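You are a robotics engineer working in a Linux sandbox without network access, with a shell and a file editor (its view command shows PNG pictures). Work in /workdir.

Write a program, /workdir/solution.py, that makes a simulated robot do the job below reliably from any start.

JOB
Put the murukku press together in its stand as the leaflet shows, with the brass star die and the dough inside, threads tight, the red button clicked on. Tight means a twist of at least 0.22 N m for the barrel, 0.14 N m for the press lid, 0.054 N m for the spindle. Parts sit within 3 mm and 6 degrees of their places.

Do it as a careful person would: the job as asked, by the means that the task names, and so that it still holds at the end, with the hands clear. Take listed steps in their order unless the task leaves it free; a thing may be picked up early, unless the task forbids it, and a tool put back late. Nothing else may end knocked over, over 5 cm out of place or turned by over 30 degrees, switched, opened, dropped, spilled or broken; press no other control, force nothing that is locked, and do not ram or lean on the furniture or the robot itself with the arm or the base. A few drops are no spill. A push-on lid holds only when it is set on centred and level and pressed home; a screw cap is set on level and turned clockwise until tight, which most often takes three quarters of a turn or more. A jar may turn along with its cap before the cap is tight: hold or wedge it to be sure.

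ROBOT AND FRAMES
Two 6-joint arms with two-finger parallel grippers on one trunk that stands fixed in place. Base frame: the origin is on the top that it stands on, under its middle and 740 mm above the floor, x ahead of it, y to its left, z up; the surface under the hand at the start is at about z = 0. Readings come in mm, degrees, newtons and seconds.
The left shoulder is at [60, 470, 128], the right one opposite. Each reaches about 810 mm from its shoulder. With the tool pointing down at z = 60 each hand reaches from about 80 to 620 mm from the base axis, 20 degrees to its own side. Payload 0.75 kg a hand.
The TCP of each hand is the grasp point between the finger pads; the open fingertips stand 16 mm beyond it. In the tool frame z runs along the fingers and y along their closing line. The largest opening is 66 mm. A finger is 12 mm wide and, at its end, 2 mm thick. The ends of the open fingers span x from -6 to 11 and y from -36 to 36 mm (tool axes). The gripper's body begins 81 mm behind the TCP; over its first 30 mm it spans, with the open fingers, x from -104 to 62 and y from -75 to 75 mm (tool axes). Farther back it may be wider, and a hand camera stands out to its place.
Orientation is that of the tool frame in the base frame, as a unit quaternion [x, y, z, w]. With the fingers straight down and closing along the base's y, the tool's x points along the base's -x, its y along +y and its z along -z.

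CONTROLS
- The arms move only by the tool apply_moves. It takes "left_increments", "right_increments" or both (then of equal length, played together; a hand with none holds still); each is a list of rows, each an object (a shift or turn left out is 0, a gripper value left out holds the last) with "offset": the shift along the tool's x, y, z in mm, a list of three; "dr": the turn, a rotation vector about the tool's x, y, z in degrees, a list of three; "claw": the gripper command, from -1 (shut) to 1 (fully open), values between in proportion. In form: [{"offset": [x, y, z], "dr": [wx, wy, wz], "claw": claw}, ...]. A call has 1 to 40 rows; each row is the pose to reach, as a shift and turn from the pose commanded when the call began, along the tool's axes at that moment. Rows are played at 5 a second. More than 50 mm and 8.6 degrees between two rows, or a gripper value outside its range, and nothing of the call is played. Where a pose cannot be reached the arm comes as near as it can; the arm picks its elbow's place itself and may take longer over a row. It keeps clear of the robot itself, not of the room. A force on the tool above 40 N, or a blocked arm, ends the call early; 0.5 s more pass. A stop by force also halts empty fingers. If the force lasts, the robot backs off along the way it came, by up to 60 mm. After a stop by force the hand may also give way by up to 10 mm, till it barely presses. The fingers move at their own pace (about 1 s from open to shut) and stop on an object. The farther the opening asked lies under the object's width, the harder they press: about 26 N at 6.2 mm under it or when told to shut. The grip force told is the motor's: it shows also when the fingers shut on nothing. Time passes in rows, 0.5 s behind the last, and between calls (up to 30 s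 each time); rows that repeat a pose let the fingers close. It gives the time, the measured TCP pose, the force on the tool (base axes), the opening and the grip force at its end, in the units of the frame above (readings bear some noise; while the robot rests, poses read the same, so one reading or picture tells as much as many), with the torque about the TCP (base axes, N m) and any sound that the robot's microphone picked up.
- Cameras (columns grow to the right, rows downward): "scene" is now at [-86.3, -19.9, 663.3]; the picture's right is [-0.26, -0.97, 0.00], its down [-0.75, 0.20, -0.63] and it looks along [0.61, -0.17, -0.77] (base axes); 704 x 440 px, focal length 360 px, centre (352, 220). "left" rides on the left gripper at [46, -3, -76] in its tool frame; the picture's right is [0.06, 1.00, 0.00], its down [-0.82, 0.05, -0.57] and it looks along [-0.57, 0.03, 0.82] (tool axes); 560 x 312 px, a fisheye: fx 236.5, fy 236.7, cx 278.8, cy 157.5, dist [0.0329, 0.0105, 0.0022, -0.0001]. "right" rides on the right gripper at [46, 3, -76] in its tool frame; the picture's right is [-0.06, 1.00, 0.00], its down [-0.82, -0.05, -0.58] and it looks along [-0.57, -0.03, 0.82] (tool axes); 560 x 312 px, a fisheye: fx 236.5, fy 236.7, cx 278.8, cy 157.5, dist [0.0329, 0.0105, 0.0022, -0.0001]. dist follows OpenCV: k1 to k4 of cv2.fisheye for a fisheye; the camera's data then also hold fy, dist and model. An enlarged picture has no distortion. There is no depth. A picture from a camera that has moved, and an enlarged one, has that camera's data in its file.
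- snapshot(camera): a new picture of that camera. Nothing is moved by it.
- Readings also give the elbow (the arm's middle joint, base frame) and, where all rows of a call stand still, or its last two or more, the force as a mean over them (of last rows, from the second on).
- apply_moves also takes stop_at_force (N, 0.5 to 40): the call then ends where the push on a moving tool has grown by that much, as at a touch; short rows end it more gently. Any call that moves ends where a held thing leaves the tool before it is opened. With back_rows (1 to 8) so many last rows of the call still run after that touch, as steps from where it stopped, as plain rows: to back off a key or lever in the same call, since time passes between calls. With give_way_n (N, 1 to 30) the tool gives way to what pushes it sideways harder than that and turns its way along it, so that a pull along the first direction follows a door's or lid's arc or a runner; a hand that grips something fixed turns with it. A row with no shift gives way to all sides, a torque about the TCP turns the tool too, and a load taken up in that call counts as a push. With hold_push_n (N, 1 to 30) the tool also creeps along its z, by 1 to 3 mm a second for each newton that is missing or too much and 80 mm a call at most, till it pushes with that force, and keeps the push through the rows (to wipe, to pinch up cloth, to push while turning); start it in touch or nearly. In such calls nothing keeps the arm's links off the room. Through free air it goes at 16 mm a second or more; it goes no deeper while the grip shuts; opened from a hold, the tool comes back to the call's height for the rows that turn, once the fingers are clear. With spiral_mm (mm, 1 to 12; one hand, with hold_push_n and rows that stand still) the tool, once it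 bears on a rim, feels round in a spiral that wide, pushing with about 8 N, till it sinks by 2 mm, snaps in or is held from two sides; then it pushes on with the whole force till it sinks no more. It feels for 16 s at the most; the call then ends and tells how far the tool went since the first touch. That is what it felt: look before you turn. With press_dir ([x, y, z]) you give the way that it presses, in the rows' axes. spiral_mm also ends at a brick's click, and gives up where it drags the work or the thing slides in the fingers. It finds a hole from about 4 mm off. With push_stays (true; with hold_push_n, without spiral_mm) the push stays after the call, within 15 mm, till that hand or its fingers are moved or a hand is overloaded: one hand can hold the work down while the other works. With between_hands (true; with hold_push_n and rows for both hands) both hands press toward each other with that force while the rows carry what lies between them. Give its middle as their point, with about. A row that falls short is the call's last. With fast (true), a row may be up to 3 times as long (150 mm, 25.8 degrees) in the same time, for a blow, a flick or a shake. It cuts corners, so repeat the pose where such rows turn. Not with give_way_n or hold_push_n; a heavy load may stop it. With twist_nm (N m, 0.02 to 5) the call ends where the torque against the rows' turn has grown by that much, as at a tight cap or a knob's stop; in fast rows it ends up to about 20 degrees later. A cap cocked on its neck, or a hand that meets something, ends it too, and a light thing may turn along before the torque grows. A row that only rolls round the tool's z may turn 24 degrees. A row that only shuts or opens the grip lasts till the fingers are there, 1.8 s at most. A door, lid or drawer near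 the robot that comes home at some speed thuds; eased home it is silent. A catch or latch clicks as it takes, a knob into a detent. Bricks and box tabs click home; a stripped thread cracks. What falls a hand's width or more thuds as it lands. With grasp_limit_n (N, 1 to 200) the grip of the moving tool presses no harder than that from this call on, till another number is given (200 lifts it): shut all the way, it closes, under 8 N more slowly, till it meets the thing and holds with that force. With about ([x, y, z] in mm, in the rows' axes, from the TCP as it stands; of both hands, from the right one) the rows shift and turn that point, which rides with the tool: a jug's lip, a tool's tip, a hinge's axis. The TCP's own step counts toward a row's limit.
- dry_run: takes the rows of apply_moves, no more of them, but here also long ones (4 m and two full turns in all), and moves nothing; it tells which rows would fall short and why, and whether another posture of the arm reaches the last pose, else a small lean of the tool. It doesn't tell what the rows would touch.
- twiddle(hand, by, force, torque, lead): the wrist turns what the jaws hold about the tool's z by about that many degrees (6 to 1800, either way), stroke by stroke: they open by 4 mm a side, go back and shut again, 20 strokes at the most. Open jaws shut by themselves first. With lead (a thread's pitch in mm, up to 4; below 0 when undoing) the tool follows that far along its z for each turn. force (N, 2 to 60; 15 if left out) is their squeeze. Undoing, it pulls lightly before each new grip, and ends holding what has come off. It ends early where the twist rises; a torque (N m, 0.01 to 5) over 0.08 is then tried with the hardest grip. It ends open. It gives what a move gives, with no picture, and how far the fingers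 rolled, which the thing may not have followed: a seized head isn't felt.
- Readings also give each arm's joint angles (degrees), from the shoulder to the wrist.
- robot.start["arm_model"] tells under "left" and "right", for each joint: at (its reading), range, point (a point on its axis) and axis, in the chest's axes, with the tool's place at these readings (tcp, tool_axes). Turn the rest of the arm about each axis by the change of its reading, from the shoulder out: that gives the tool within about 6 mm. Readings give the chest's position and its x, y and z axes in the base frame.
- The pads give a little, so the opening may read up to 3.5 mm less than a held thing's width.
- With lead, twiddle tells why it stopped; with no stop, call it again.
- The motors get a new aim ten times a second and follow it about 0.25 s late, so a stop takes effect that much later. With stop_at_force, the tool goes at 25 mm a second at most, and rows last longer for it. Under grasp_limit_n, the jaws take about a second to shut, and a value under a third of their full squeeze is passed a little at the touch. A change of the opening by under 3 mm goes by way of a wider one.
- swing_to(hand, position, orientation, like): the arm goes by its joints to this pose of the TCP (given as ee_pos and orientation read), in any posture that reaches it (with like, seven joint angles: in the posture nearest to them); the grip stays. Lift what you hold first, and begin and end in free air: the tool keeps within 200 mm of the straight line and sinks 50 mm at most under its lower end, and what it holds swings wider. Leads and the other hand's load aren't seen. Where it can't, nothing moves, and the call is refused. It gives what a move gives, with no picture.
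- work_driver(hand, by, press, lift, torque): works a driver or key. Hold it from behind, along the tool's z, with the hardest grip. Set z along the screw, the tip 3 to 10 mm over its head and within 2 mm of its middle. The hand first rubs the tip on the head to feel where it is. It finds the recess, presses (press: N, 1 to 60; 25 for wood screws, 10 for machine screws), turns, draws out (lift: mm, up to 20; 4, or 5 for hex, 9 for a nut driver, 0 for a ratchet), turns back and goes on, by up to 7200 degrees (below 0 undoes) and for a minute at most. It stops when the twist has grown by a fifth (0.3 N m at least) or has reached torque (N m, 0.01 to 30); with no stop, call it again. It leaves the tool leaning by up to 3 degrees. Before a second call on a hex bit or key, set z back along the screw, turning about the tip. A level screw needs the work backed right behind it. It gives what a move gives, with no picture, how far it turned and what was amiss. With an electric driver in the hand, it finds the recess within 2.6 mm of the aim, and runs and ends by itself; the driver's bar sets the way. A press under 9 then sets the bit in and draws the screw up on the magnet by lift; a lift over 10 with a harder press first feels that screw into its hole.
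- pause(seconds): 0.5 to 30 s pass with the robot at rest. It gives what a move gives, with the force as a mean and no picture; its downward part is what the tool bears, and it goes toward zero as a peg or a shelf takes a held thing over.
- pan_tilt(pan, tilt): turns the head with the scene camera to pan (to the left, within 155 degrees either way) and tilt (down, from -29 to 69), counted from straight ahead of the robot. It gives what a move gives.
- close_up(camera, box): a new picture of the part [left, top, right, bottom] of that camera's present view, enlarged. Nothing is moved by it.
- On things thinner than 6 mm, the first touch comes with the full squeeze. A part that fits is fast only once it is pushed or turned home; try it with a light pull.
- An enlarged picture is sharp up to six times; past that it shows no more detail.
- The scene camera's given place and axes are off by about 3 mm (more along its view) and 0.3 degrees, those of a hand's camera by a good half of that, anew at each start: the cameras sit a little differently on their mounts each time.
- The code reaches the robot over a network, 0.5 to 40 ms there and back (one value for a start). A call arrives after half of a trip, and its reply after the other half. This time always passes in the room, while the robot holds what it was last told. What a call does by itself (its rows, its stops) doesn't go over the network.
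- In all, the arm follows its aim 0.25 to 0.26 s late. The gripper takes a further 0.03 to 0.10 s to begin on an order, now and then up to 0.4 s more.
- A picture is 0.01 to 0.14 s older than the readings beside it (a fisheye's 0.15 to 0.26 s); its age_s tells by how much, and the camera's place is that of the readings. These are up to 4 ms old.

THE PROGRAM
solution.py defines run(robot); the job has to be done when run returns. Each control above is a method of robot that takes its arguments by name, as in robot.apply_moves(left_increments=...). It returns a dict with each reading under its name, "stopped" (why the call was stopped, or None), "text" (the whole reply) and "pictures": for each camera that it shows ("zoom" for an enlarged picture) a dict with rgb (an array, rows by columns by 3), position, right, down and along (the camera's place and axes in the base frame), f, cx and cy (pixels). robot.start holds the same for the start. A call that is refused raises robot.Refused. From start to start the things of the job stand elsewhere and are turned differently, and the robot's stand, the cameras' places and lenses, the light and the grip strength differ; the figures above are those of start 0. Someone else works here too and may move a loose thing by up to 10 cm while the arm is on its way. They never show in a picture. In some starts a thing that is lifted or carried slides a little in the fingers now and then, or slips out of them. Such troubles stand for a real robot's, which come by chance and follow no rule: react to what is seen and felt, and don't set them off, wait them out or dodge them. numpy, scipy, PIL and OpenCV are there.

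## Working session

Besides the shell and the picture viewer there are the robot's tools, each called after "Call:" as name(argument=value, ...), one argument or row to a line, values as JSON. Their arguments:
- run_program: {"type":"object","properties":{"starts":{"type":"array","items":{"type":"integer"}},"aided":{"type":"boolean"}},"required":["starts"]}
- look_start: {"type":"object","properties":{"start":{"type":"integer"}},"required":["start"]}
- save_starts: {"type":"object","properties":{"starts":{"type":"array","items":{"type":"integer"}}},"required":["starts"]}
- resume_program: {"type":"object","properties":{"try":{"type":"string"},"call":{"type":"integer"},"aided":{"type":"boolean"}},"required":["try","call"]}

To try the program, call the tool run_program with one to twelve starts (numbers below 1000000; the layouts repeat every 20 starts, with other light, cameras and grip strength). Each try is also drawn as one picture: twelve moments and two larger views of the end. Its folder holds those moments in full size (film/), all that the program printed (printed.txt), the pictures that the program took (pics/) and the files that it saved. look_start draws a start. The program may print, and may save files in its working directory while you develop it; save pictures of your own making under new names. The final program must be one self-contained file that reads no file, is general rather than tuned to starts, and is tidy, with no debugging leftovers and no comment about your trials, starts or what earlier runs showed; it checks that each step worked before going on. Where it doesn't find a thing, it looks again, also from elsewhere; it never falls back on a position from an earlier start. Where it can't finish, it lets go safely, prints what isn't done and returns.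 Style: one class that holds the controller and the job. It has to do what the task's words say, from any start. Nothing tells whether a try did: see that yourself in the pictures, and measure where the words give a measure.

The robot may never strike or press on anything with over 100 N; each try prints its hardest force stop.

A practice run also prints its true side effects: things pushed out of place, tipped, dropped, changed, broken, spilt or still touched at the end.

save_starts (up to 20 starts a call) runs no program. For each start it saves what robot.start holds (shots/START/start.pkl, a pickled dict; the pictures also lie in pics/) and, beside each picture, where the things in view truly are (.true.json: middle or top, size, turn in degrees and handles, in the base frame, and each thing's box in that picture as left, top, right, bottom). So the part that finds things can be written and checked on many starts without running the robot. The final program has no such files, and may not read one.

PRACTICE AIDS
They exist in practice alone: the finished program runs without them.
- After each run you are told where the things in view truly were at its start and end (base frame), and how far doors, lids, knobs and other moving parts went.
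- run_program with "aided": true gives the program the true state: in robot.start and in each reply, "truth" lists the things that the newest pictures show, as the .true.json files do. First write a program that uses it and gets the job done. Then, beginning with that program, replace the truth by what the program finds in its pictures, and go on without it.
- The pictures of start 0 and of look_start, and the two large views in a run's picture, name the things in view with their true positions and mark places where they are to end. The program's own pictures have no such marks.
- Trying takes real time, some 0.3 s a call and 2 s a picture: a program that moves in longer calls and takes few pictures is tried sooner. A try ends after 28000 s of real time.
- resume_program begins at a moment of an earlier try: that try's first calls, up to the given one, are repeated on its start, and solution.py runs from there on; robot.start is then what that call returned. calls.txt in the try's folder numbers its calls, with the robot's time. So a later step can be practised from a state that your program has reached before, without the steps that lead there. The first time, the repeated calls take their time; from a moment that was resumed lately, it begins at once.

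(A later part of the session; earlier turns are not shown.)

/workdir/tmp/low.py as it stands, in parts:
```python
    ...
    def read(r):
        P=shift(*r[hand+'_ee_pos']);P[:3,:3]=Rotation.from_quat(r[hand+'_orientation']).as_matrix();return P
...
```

Call:
run_program(
  starts=[147,148,149,150,151,152,153,154,155,156,157,158],
)

```text
start 147: the program ran to its end; ended at 932 s after 698 calls; force stops 0; side effects: none; picture: runs/037_start147/film.png
truly, at the start (base frame, mm): die cup middle [219.0, 33.0, 24.0], turned 70.0 degrees; star die middle [425.0, 330.0, 26.0], turned -90.0 degrees; dough roll middle [197.0, 195.0, 42.0], turned 176.0 degrees; piston middle [247.0, -248.0, 28.0], turned -35.0 degrees; press crank middle [403.0, -219.0, 36.0], turned 177.0 degrees; barrel middle [339.0, 303.0, 60.0], turned -103.0 degrees; press lid middle [204.0, -116.0, 26.0], turned -129.0 degrees; spindle middle [415.0, -170.0, 59.0], turned -90.0 degrees; end button middle [301.0, -29.0, 22.0], turned 35.0 degrees; iron stand middle [395.0, 80.0, 26.0], turned -90.0 degrees; press board middle [460.0, 80.0, 19.0], turned -90.0 degrees; ribbon die middle [425.0, 250.0, 26.0], turned -90.0 degrees; leaflet middle [628.0, 280.0, 145.0], turned -90.0 degrees; sev die middle [425.0, 410.0, 26.0], turned -90.0 degrees
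truly, at the end (base frame, mm): die cup middle [395.0, 80.0, 42.0], turned 88.0 degrees; press crank middle [413.0, 52.0, 238.0], turned -58.0 degrees; barrel middle [395.0, 80.0, 93.0], turned -145.0 degrees; press lid middle [395.0, 80.0, 145.0], turned -99.0 degrees; spindle middle [395.0, 80.0, 190.0], turned -58.0 degrees; end button middle [395.0, 80.0, 235.0], turned 46.0 degrees; sev die middle [425.0, 410.0, 26.0], turned -90.0 degrees; ribbon die middle [425.0, 250.0, 26.0], turned -90.0 degrees; leaflet middle [628.0, 280.0, 145.0], turned -90.0 degrees
the barrel has slipped
The barrel is tight: the wrist reads 0.48 N m, its own friction included.
The lid is tight: the wrist reads 0.36 N m, its own friction included.
The spindle is tight: the wrist reads 0.30 N m, its own friction included.
the crank has slipped
The press is put together.

start 148: the program ran to its end; ended at 929 s after 654 calls; force stops 0; side effects: none; picture: runs/037_start148/film.png
truly, at the start (base frame, mm): die cup middle [205.0, 208.0, 24.0], turned 135.0 degrees; star die middle [425.0, 280.0, 26.0], turned -90.0 degrees; dough roll middle [219.0, -198.0, 42.0], turned 53.0 degrees; piston middle [272.0, -322.0, 28.0], turned -147.0 degrees; press crank middle [539.0, -94.0, 36.0], turned 104.0 degrees; barrel middle [331.0, 273.0, 60.0], turned -81.0 degrees; press lid middle [440.0, -388.0, 26.0], turned -39.0 degrees; spindle middle [415.0, -220.0, 59.0], turned -90.0 degrees; end button middle [365.0, -133.0, 20.0], turned -58.0 degrees; iron stand middle [395.0, 30.0, 26.0], turned -90.0 degrees; press board middle [460.0, 30.0, 19.0], turned -90.0 degrees; ribbon die middle [425.0, 200.0, 26.0], turned -90.0 degrees; leaflet middle [628.0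, 230.0, 145.0], turned -90.0 degrees; sev die middle [425.0, 360.0, 26.0], turned -90.0 degrees
truly, at the end (base frame, mm): die cup middle [395.0, 30.0, 42.0], turned 147.0 degrees; press crank middle [421.0, 10.0, 238.0], turned -38.0 degrees; barrel middle [395.0, 30.0, 93.0], turned -106.0 degrees; press lid middle [395.0, 30.0, 145.0], turned -43.0 degrees; spindle middle [395.0, 30.0, 190.0], turned -38.0 degrees; end button middle [395.0, 30.0, 235.0], turned -38.0 degrees; sev die middle [425.0, 360.0, 26.0], turned -90.0 degrees; ribbon die middle [425.0, 200.0, 26.0], turned -90.0 degrees; leaflet middle [628.0, 230.0, 145.0], turned -90.0 degrees
The barrel is tight: the wrist reads 0.45 N m, its own friction included.
the dough is not where it was
The lid is tight: the wrist reads 0.58 N m, its own friction included.
The spindle is tight: the wrist reads 0.25 N m, its own friction included.
The press is put together.

start 149: the program ran to its end; ended at 889 s after 661 calls; force stops 0; side effects: none; picture: runs/037_start149/film.png
truly, at the start (base frame, mm): die cup middle [244.0, 167.0, 24.0], turned 94.0 degrees; star die middle [425.0, 330.0, 26.0], turned -90.0 degrees; dough roll middle [507.0, -246.0, 42.0], turned -151.0 degrees; piston middle [359.0, -80.0, 28.0], turned 5.0 degrees; press crank middle [487.0, -58.0, 36.0], turned 89.0 degrees; barrel middle [303.0, 391.0, 60.0], turned 70.0 degrees; press lid middle [208.0, -194.0, 26.0], turned 81.0 degrees; spindle middle [415.0, -170.0, 59.0], turned -90.0 degrees; end button middle [240.0, 6.0, 20.0], turned -104.0 degrees; iron stand middle [395.0, 80.0, 26.0], turned -90.0 degrees; press board middle [460.0, 80.0, 19.0], turned -90.0 degrees; ribbon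 die middle [425.0, 250.0, 26.0], turned -90.0 degrees; leaflet middle [628.0, 280.0, 145.0], turned -90.0 degrees; sev die middle [425.0, 410.0, 26.0], turned -90.0 degrees
truly, at the end (base frame, mm): die cup middle [395.0, 80.0, 42.0], turned 87.0 degrees; press crank middle [413.0, 52.0, 238.0], turned -57.0 degrees; barrel middle [395.0, 80.0, 93.0], turned 32.0 degrees; press lid middle [395.0, 80.0, 145.0], turned 114.0 degrees; spindle middle [395.0, 80.0, 190.0], turned -57.0 degrees; end button middle [395.0, 80.0, 235.0], turned -94.0 degrees; sev die middle [425.0, 410.0, 26.0], turned -90.0 degrees; ribbon die middle [425.0, 250.0, 26.0], turned -90.0 degrees; leaflet middle [628.0, 280.0, 145.0], turned -90.0 degrees
the barrel is not where it was
the barrel has slipped
The barrel is tight: the wrist reads 0.45 N m, its own friction included.
The lid is tight: the wrist reads 0.36 N m, its own friction included.
The spindle is tight: the wrist reads 0.24 N m, its own friction included.
The press is put together.

start 150: the program ran to its end; ended at 817 s after 581 calls; force stops 0; side effects: none; picture: runs/037_start150/film.png
truly, at the start (base frame, mm): die cup middle [196.0, 163.0, 24.0], turned 74.0 degrees; star die middle [425.0, 330.0, 26.0], turned -90.0 degrees; dough roll middle [260.0, -21.0, 42.0], turned -158.0 degrees; piston middle [239.0, -249.0, 28.0], turned -88.0 degrees; press crank middle [467.0, -204.0, 36.0], turned 81.0 degrees; barrel middle [331.0, 340.0, 60.0], turned -56.0 degrees; press lid middle [293.0, -159.0, 26.0], turned -179.0 degrees; spindle middle [415.0, -170.0, 59.0], turned -90.0 degrees; end button middle [199.0, -136.0, 20.0], turned -123.0 degrees; iron stand middle [395.0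, 80.0, 26.0], turned -90.0 degrees; press board middle [460.0, 80.0, 19.0], turned -90.0 degrees; ribbon die middle [425.0, 250.0, 26.0], turned -90.0 degrees; leaflet middle [628.0, 280.0, 145.0], turned -90.0 degrees; sev die middle [425.0, 410.0, 26.0], turned -90.0 degrees
truly, at the end (base frame, mm): die cup middle [395.0, 80.0, 42.0], turned 88.0 degrees; press crank middle [414.0, 53.0, 238.0], turned -55.0 degrees; barrel middle [395.0, 80.0, 93.0], turned -98.0 degrees; press lid middle [395.0, 80.0, 145.0], turned -145.0 degrees; spindle middle [395.0, 80.0, 190.0], turned -55.0 degrees; end button middle [395.0, 80.0, 235.0], turned -103.0 degrees; sev die middle [425.0, 410.0, 26.0], turned -90.0 degrees; ribbon die middle [425.0, 250.0, 26.0], turned -90.0 degrees; leaflet middle [628.0, 280.0, 145.0], turned -90.0 degrees
The barrel is tight: the wrist reads 0.41 N m, its own friction included.
The lid is tight: the wrist reads 0.36 N m, its own friction included.
The spindle is tight: the wrist reads 0.26 N m, its own friction included.
The press is put together.

start 151: the program ran to its end; ended at 922 s after 670 calls; force stops 0; side effects: none; picture: runs/037_start151/film.png
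truly, at the start (base frame, mm): die cup middle [200.0, 291.0, 24.0], turned -22.0 degrees; star die middle [425.0, 330.0, 26.0], turned -90.0 degrees; dough roll middle [249.0, 92.0, 42.0], turned 148.0 degrees; piston middle [479.0, -331.0, 28.0], turned 155.0 degrees; press crank middle [283.0, -273.0, 36.0], turned 85.0 degrees; barrel middle [138.0, 240.0, 24.0], turned 88.0 degrees; press lid middle [298.0, -89.0, 28.0], turned 36.0 degrees; spindle middle [415.0, -170.0, 59.0], turned -90.0 degrees; end button middle [380.0, -21.0, 20.0], turned -152.0 degrees; ribbon die middle [425.0, 250.0, 26.0], turned -90.0 degrees; iron stand middle [395.0, 80.0, 26.0], turned -90.0 degrees; press board middle [460.0, 80.0, 19.0], turned -90.0 degrees; sev die middle [425.0, 410.0, 26.0], turned -90.0 degrees; leaflet middle [628.0, 280.0, 145.0], turned -90.0 degrees
truly, at the end (base frame, mm): die cup middle [395.0, 80.0, 42.0], turned -33.0 degrees; press crank middle [419.0, 57.0, 238.0], turned -45.0 degrees; barrel middle [395.0, 80.0, 93.0], turned -134.0 degrees; press lid middle [395.0, 80.0, 145.0], turned 65.0 degrees; spindle middle [395.0, 80.0, 190.0], turned -45.0 degrees; end button middle [395.0, 80.0, 235.0], turned 148.0 degrees; sev die middle [425.0, 410.0, 26.0], turned -90.0 degrees; ribbon die middle [425.0, 250.0, 26.0], turned -90.0 degrees; leaflet middle [628.0, 280.0, 145.0], turned -90.0 degrees
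The barrel is tight: the wrist reads 0.53 N m, its own friction included.
The lid is tight: the wrist reads 0.36 N m, its own friction included.
the spindle has slipped
The spindle is tight: the wrist reads 0.34 N m, its own friction included.
The press is put together.

start 152: the program ran to its end; ended at 821 s after 591 calls; force stops 0; side effects: none; picture: runs/037_start152/film.png
truly, at the start (base frame, mm): die cup middle [258.0, 55.0, 24.0], turned 41.0 degrees; star die middle [425.0, 330.0, 26.0], turned -90.0 degrees; dough roll middle [346.0, -98.0, 42.0], turned 95.0 degrees; piston middle [220.0, -211.0, 28.0], turned 76.0 degrees; press crank middle [205.0, -118.0, 36.0], turned 68.0 degrees; barrel middle [294.0, 313.0, 60.0], turned 69.0 degrees; press lid middle [482.0, -119.0, 26.0], turned -164.0 degrees; spindle middle [415.0, -170.0, 59.0], turned -90.0 degrees; end button middle [536.0, -236.0, 20.0], turned -33.0 degrees; iron stand middle [395.0, 80.0, 26.0], turned -90.0 degrees; press board middle [460.0, 80.0, 19.0], turned -90.0 degrees; ribbon die middle [425.0, 250.0, 26.0], turned -90.0 degrees; leaflet middle [628.0, 280.0, 145.0], turned -90.0 degrees; sev die middle [425.0, 410.0, 26.0], turned -90.0 degrees
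truly, at the end (base frame, mm): die cup middle [395.0, 80.0, 42.0], turned 27.0 degrees; press crank middle [415.0, 53.0, 238.0], turned -53.0 degrees; barrel middle [395.0, 80.0, 93.0], turned 33.0 degrees; press lid middle [395.0, 80.0, 145.0], turned -114.0 degrees; spindle middle [395.0, 80.0, 190.0], turned -53.0 degrees; end button middle [395.0, 80.0, 235.0], turned -93.0 degrees; sev die middle [425.0, 410.0, 26.0], turned -90.0 degrees; ribbon die middle [425.0, 250.0, 26.0], turned -90.0 degrees; leaflet middle [628.0, 280.0, 145.0], turned -90.0 degrees
The barrel is tight: the wrist reads 0.69 N m, its own friction included.
The lid is tight: the wrist reads 0.37 N m, its own friction included.
The spindle is tight: the wrist reads 0.24 N m, its own friction included.
The press is put together.

start 153: the program ran to its end; ended at 1222 s after 844 calls; force stops 0; side effects: none; picture: runs/037_start153/film.png
truly, at the start (base frame, mm): die cup middle [165.0, -134.0, 24.0], turned 77.0 degrees; star die middle [375.0, 280.0, 26.0], turned -90.0 degrees; dough roll middle [448.0, -276.0, 42.0], turned 8.0 degrees; piston middle [134.0, -236.0, 24.0], turned 7.0 degrees; press crank middle [262.0, -358.0, 36.0], turned -149.0 degrees; barrel middle [259.0, 228.0, 60.0], turned -117.0 degrees; press lid middle [151.0, 63.0, 26.0], turned 106.0 degrees; spindle middle [365.0, -220.0, 59.0], turned -90.0 degrees; end button middle [352.0, -308.0, 20.0], turned 99.0 degrees; sev die middle [375.0, 360.0, 26.0], turned -90.0 degrees; leaflet middle [578.0, 230.0, 145.0], turned -90.0 degrees; ribbon die middle [375.0, 200.0, 26.0], turned -90.0 degrees
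truly, at the end (base frame, mm): die cup middle [345.0, 30.0, 42.0], turned 87.0 degrees; press crank middle [367.0, 5.0, 238.0], turned -49.0 degrees; barrel middle [345.0, 30.0, 93.0], turned -107.0 degrees; press lid middle [345.0, 30.0, 145.0], turned 73.0 degrees; spindle middle [345.0, 30.0, 190.0], turned -49.0 degrees; end button middle [345.0, 30.0, 235.0], turned 163.0 degrees; sev die middle [375.0, 360.0, 26.0], turned -90.0 degrees; ribbon die middle [375.0, 200.0, 26.0], turned -90.0 degrees; leaflet middle [578.0, 230.0, 145.0], turned -90.0 degrees
the barrel has slipped
the barrel has slipped
the barrel was upside down
The barrel is tight: the wrist reads 0.49 N m, its own friction included.
The lid is tight: the wrist reads 0.35 N m, its own friction included.
The spindle is tight: the wrist reads 0.30 N m, its own friction included.
The press is put together.

start 154: the program ran to its end; ended at 871 s after 669 calls; force stops 0; side effects: none; picture: runs/037_start154/film.png
truly, at the start (base frame, mm): die cup middle [332.0, 320.0, 24.0], turned 5.0 degrees; star die middle [425.0, 230.0, 26.0], turned -90.0 degrees; dough roll middle [267.0, -79.0, 42.0], turned 171.0 degrees; piston middle [185.0, -280.0, 24.0], turned 74.0 degrees; press crank middle [202.0, -35.0, 36.0], turned 96.0 degrees; barrel middle [277.0, 84.0, 60.0], turned -138.0 degrees; press lid middle [482.0, -245.0, 26.0], turned 18.0 degrees; spindle middle [415.0, -270.0, 59.0], turned -90.0 degrees; end button middle [473.0, -353.0, 20.0], turned 142.0 degrees; ribbon die middle [425.0, 150.0, 26.0], turned -90.0 degrees; iron stand middle [395.0, -20.0, 26.0], turned -90.0 degrees; press board middle [460.0, -20.0, 19.0], turned -90.0 degrees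; sev die middle [425.0, 310.0, 26.0], turned -90.0 degrees; leaflet middle [628.0, 180.0, 145.0], turned -90.0 degrees
truly, at the end (base frame, mm): die cup middle [395.0, -20.0, 42.0], turned -33.0 degrees; star die middle [395.0, -20.0, 44.0], turned -127.0 degrees; dough roll middle [395.0, -19.0, 76.0], turned 158.0 degrees; piston middle [395.0, -21.0, 122.0], turned -49.0 degrees; press crank middle [402.0, 12.0, 238.0], turned 77.0 degrees; barrel middle [395.0, -20.0, 93.0], turned -137.0 degrees; press lid middle [395.0, -20.0, 145.0], turned 28.0 degrees; spindle middle [395.0, -20.0, 190.0], turned -43.0 degrees; end button middle [395.0, -20.0, 235.0], turned -179.0 degrees; sev die middle [425.0, 310.0, 26.0], turned -90.0 degrees; ribbon die middle [425.0, 150.0, 26.0], turned -90.0 degrees
The barrel is tight: the wrist reads 0.46 N m, its own friction included.
The lid is tight: the wrist reads 0.36 N m, its own friction included.
The spindle is tight: the wrist reads 0.24 N m, its own friction included.
The press is put together.

start 155: the program ran to its end; ended at 892 s after 681 calls; force stops 0; side effects: none; picture: runs/037_start155/film.png
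truly, at the start (base frame, mm): die cup middle [212.0, 224.0, 24.0], turned 82.0 degrees; star die middle [425.0, 330.0, 26.0], turned -90.0 degrees; dough roll middle [233.0, 23.0, 42.0], turned 81.0 degrees; piston middle [428.0, -327.0, 28.0], turned 1.0 degrees; press crank middle [286.0, -286.0, 36.0], turned -41.0 degrees; barrel middle [218.0, 373.0, 60.0], turned 37.0 degrees; press lid middle [517.0, -70.0, 26.0], turned 81.0 degrees; spindle middle [415.0, -170.0, 59.0], turned -90.0 degrees; end button middle [493.0, -180.0, 20.0], turned -130.0 degrees; iron stand middle [395.0, 80.0, 26.0], turned -90.0 degrees; press board middle [460.0, 80.0, 19.0], turned -90.0 degrees; ribbon die middle [425.0, 250.0, 26.0], turned -90.0 degrees; leaflet middle [628.0, 280.0, 145.0], turned -90.0 degrees; sev die middle [425.0, 410.0, 26.0], turned -90.0 degrees
truly, at the end (base frame, mm): die cup middle [395.0, 80.0, 42.0], turned 88.0 degrees; press crank middle [413.0, 52.0, 238.0], turned -56.0 degrees; barrel middle [395.0, 80.0, 93.0], turned 15.0 degrees; press lid middle [395.0, 80.0, 145.0], turned 39.0 degrees; spindle middle [395.0, 80.0, 190.0], turned -56.0 degrees; end button middle [395.0, 80.0, 235.0], turned 163.0 degrees; sev die middle [425.0, 410.0, 26.0], turned -90.0 degrees; ribbon die middle [425.0, 250.0, 26.0], turned -90.0 degrees; leaflet middle [628.0, 280.0, 145.0], turned -90.0 degrees
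the cup has slipped
The barrel is tight: the wrist reads 0.48 N m, its own friction included.
the dough has slipped
The lid is tight: the wrist reads 0.37 N m, its own friction included.
The spindle is tight: the wrist reads 0.29 N m, its own friction included.
The press is put together.

start 156: the program ran to its end; ended at 828 s after 616 calls; force stops 0; side effects: none; picture: runs/037_start156/film.png
truly, at the start (base frame, mm): die cup middle [212.0, 379.0, 24.0], turned -91.0 degrees; star die middle [375.0, 280.0, 26.0], turned -90.0 degrees; dough roll middle [274.0, -389.0, 42.0], turned 28.0 degrees; piston middle [441.0, -292.0, 28.0], turned 86.0 degrees; press crank middle [360.0, -300.0, 36.0], turned -89.0 degrees; barrel middle [169.0, 159.0, 60.0], turned 30.0 degrees; press lid middle [149.0, 60.0, 26.0], turned -27.0 degrees; spindle middle [365.0, -220.0, 59.0], turned -90.0 degrees; end button middle [495.0, -110.0, 20.0], turned 27.0 degrees; iron stand middle [345.0, 30.0, 26.0], turned -90.0 degrees; press board middle [410.0, 30.0, 19.0], turned -90.0 degrees; ribbon die middle [375.0, 200.0, 26.0], turned -90.0 degrees; leaflet middle [578.0, 230.0, 145.0], turned -90.0 degrees; sev die middle [375.0, 360.0, 26.0], turned -90.0 degrees
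truly, at the end (base frame, mm): die cup middle [345.0, 30.0, 42.0], turned -153.0 degrees; press crank middle [356.0, 61.0, 238.0], turned 71.0 degrees; barrel middle [345.0, 30.0, 93.0], turned 25.0 degrees; press lid middle [345.0, 30.0, 145.0], turned 14.0 degrees; spindle middle [345.0, 30.0, 190.0], turned -49.0 degrees; end button middle [345.0, 30.0, 235.0], turned 43.0 degrees; sev die middle [375.0, 360.0, 26.0], turned -90.0 degrees; ribbon die middle [375.0, 200.0, 26.0], turned -90.0 degrees; leaflet middle [578.0, 230.0, 145.0], turned -90.0 degrees
the cup is not where it was
The barrel is tight: the wrist reads 0.41 N m, its own friction included.
The lid is tight: the wrist reads 0.37 N m, its own friction included.
The spindle is tight: the wrist reads 0.33 N m, its own friction included.
The press is put together.

start 157: the program ran to its end; ended at 806 s after 570 calls; force stops 0; side effects: none; picture: runs/037_start157/film.png
truly, at the start (base frame, mm): die cup middle [202.0, -59.0, 24.0], turned 104.0 degrees; star die middle [425.0, 330.0, 26.0], turned -90.0 degrees; dough roll middle [349.0, -97.0, 42.0], turned -143.0 degrees; piston middle [263.0, -134.0, 28.0], turned -130.0 degrees; press crank middle [449.0, -338.0, 36.0], turned -20.0 degrees; barrel middle [258.0, 150.0, 60.0], turned 33.0 degrees; press lid middle [500.0, -97.0, 26.0], turned 131.0 degrees; spindle middle [415.0, -170.0, 59.0], turned -90.0 degrees; end button middle [306.0, -295.0, 20.0], turned 104.0 degrees; iron stand middle [395.0, 80.0, 26.0], turned -90.0 degrees; press board middle [460.0, 80.0, 19.0], turned -90.0 degrees; ribbon die middle [425.0, 250.0, 26.0], turned -90.0 degrees; leaflet middle [628.0, 280.0, 145.0], turned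 -90.0 degrees
truly, at the end (base frame, mm): die cup middle [395.0, 80.0, 42.0], turned 147.0 degrees; press crank middle [414.0, 53.0, 238.0], turned -55.0 degrees; barrel middle [395.0, 80.0, 93.0], turned 36.0 degrees; press lid middle [395.0, 80.0, 145.0], turned 133.0 degrees; spindle middle [395.0, 80.0, 190.0], turned -56.0 degrees; end button middle [395.0, 80.0, 235.0], turned 47.0 degrees; sev die middle [425.0, 410.0, 26.0], turned -90.0 degrees; ribbon die middle [425.0, 250.0, 26.0], turned -90.0 degrees; leaflet middle [628.0, 280.0, 145.0], turned -90.0 degrees
The barrel is tight: the wrist reads 0.47 N m, its own friction included.
The lid is tight: the wrist reads 0.37 N m, its own friction included.
The spindle is tight: the wrist reads 0.31 N m, its own friction included.
The press is put together.

start 158: the program ran to its end; ended at 816 s after 583 calls; force stops 0; side effects: none; picture: runs/037_start158/film.png
truly, at the start (base frame, mm): die cup middle [339.0, 226.0, 24.0], turned -66.0 degrees; star die middle [425.0, 330.0, 26.0], turned -90.0 degrees; dough roll middle [213.0, -82.0, 42.0], turned -63.0 degrees; piston middle [466.0, -126.0, 28.0], turned -108.0 degrees; press crank middle [361.0, -320.0, 36.0], turned -168.0 degrees; barrel middle [219.0, 248.0, 60.0], turned -86.0 degrees; press lid middle [188.0, 147.0, 24.0], turned 58.0 degrees; spindle middle [415.0, -170.0, 59.0], turned -90.0 degrees; end button middle [424.0, -41.0, 20.0], turned -86.0 degrees; iron stand middle [395.0, 80.0, 26.0], turned -90.0 degrees; ribbon die middle [425.0, 250.0, 26.0], turned -90.0 degrees; press board middle [460.0, 80.0, 19.0], turned -90.0 degrees; sev die middle [425.0, 410.0, 26.0], turned -90.0 degrees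; leaflet middle [628.0, 280.0, 145.0], turned -90.0 degrees
truly, at the end (base frame, mm): die cup middle [395.0, 80.0, 42.0], turned -91.0 degrees; press crank middle [415.0, 53.0, 238.0], turned -53.0 degrees; barrel middle [395.0, 80.0, 93.0], turned -87.0 degrees; press lid middle [395.0, 80.0, 145.0], turned 8.0 degrees; spindle middle [395.0, 80.0, 190.0], turned -53.0 degrees; end button middle [395.0, 80.0, 235.0], turned -133.0 degrees; sev die middle [425.0, 410.0, 26.0], turned -90.0 degrees; ribbon die middle [425.0, 250.0, 26.0], turned -90.0 degrees; leaflet middle [628.0, 280.0, 145.0], turned -90.0 degrees
The barrel is tight: the wrist reads 0.43 N m, its own friction included.
The lid is tight: the wrist reads 0.39 N m, its own friction included.
The spindle is tight: the wrist reads 0.25 N m, its own friction included.
The press is put together.
```

```bash
cd /workdir; cat dev/pics.py; ls runs/037_start150/pics | wc -l
```

```text
import sys, glob, re, os, numpy as np, cv2
run, cols, scale, a, b = sys.argv[1], int(sys.argv[2]), float(sys.argv[3]), int(sys.argv[4]), int(sys.argv[5])
n, s = run.split('_'); d = f'/workdir/runs/{n}_start{s}'
fs = sorted(glob.glob(d + '/pics/*.png') + glob.glob(d + '/pics/*.jpg'), key=lambda f: int(os.path.basename(f).split('_')[0]))
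fs = [f for f in fs if a <= int(os.path.basename(f).split('_')[0]) <= b][::int(sys.argv[6]) if len(sys.argv) > 6 else 1]
S = int(560 * scale); W = np.zeros((S * -(-len(fs) // cols), S * cols, 3), np.uint8)
for k, f in enumerate(fs):
    im = cv2.imread(f); r = S / max(im.shape[:2]); im = cv2.resize(im, None, fx=r, fy=r, interpolation=cv2.INTER_AREA)[:S, :S]
    cv2.putText(im, os.path.basename(f)[:-4], (3, 14), 0, .5, (0, 0, 255), 1)
    W[k // cols * S:k // cols * S + im.shape[0], k % cols * S:k % cols * S + im.shape[1]] = im
cv2.imwrite('/workdir/tmp/a.png', W); print(len(fs))
318
```

View /workdir/runs/037_start153/film.png

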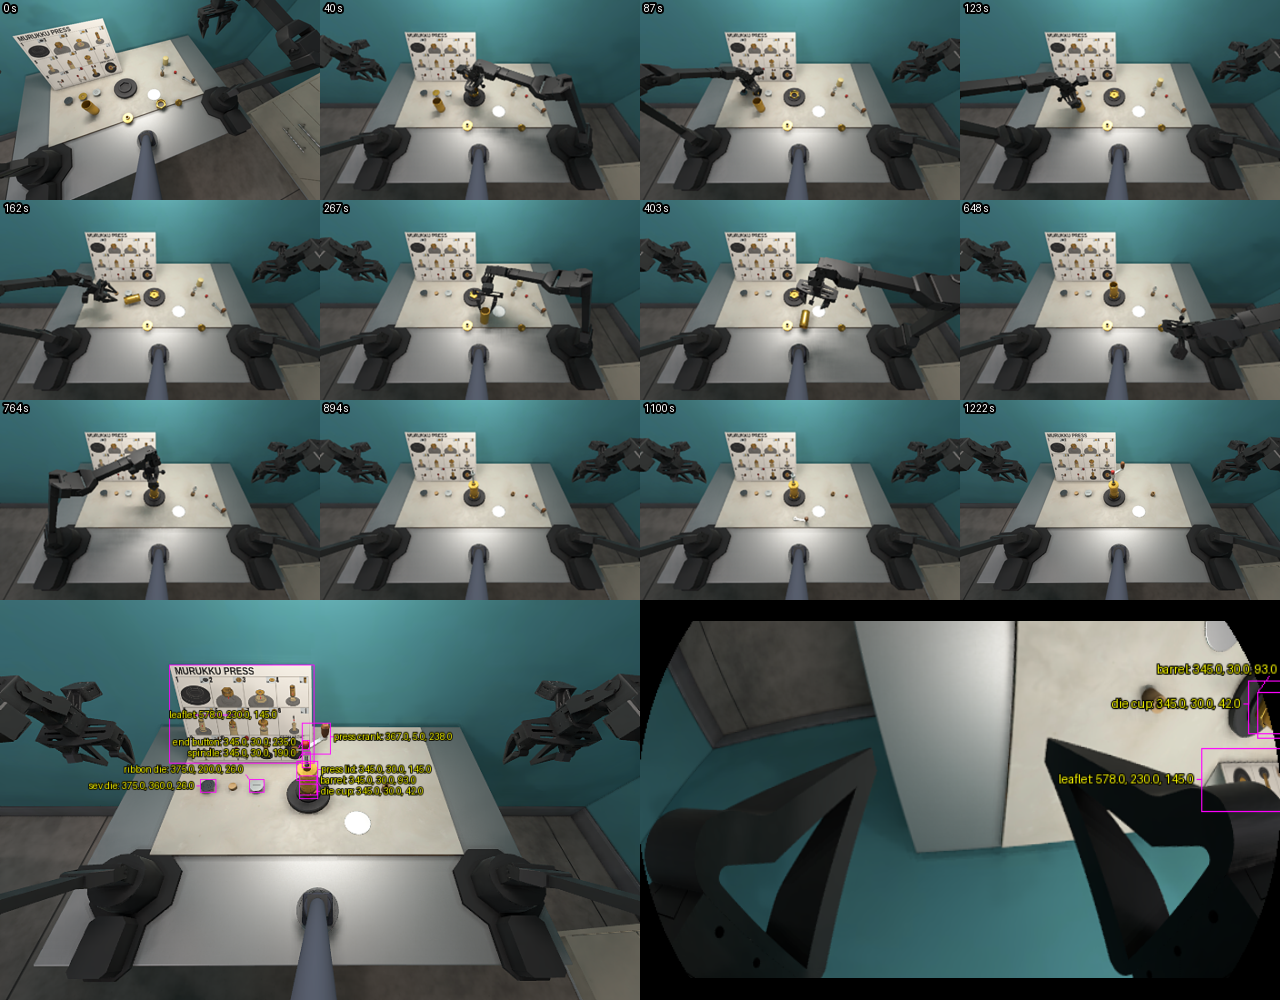

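View /workdir/runs/037_start150/film.png

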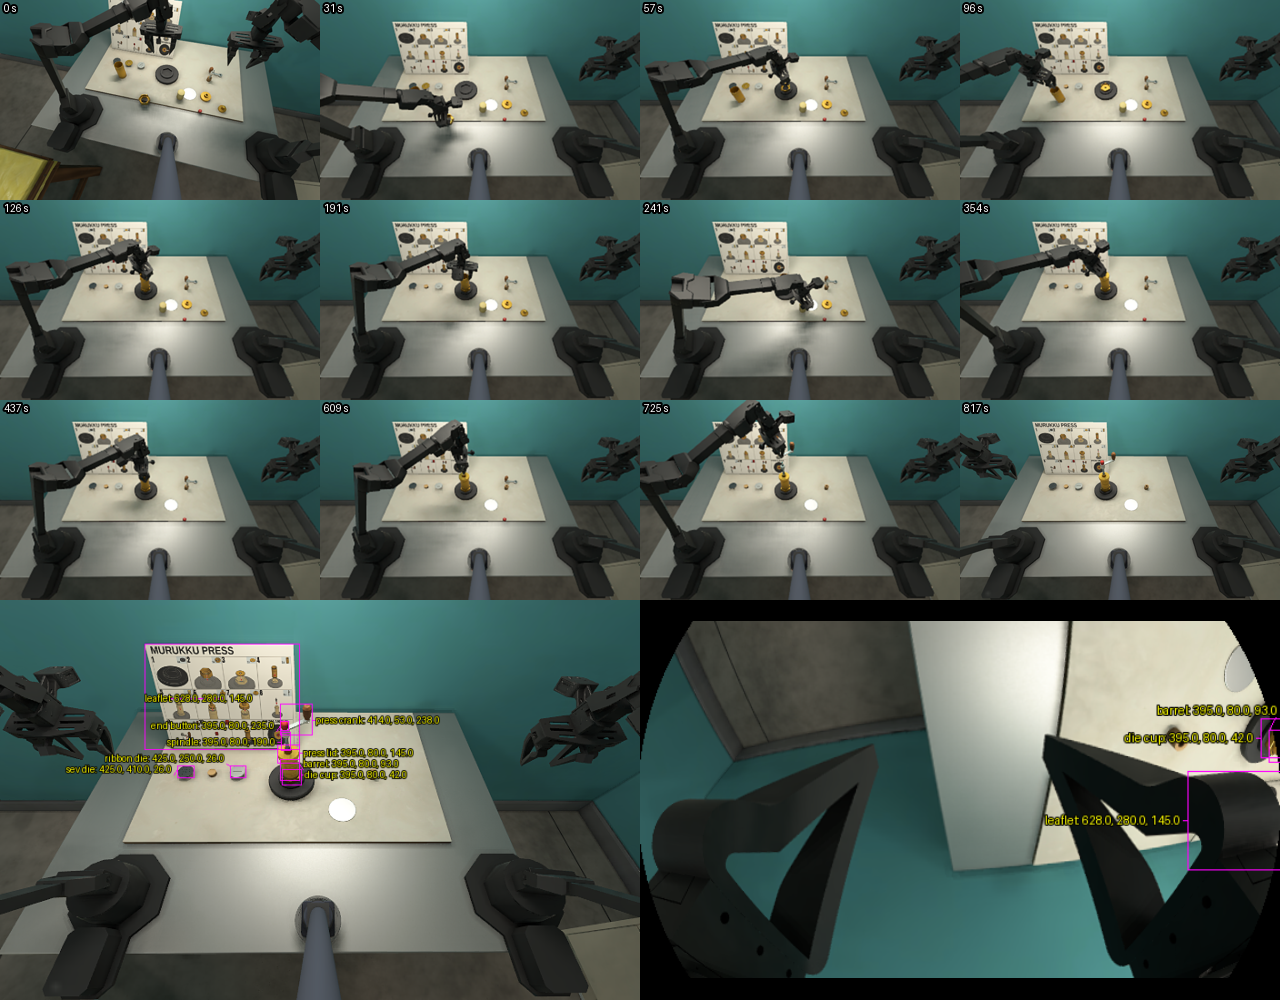

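```bash
cd /workdir && python - <<'E'
import glob,re,numpy as np
for part in ('star die','dough','piston'):
    out=[]
    for f in sorted(glob.glob('runs/*/log.txt')):
        t=open(f).read()
        st=re.findall(r'survey cpu \d+ stand .*? T\[([-\d.]+), ([-\d.]+)\]',t)
        m=re.findall(r'CHECK '+part+r' \(array.*? T\[([-\d.]+), ([-\d.]+)\] z\[([-\d.]+), ([-\d.]+)\] y\S+ t(\d+)',t)
        if st and m:
            a=np.array(m[-1],float);s=np.array(st[0],float);out.append((round(float(np.hypot(*(a[:2]-s))),1),int(a[2]),int(a[4])))
    print(part,len(out),sorted(out)[::-1][:14])
E
sed -n 1,5p runs/037_start150/calls.txt; ls runs/037_start150/pics | head -12
```

```text
star die 28 [(1.4, 43, 0), (1.4, 43, 0), (1.4, 43, 0), (1.4, 43, 0), (1.4, 43, 0), (1.4, 43, 0), (1.4, 43, 0), (1.4, 43, 0), (1.4, 43, 0), (1.4, 43, 0), (1.4, 43, 0), (1.0, 43, 0), (1.0, 43, 0), (1.0, 43, 0)]
dough 21 [(2.8, 46, 0), (2.2, 46, 0), (2.2, 46, 0), (2.2, 46, 0), (2.2, 46, 0), (2.2, 46, 0), (2.2, 46, 0), (2.0, 46, 0), (2.0, 46, 0), (2.0, 46, 0), (1.4, 46, 0), (1.4, 46, 0), (1.4, 46, 0), (1.0, 46, 0)]
piston 22 [(1.4, 106, 0), (1.4, 106, 0), (1.0, 106, 0), (1.0, 106, 0), (1.0, 106, 0), (1.0, 106, 0), (1.0, 106, 0), (1.0, 106, 0), (1.0, 106, 0), (1.0, 106, 0), (0.0, 106, 0), (0.0, 106, 0), (0.0, 106, 0), (0.0, 106, 0)]
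1 7.6 s apply_moves
2 7.6 s close_up
3 13.9 s apply_moves
4 13.9 s close_up
5 15.2 s pan_tilt
000_left.json
000_left.png
000_right.json
000_right.png
000_scene.json
000_scene.png
003_zoom.json
003_zoom.png
006_zoom.json
006_zoom.png
008_scene.json
008_scene.png
```

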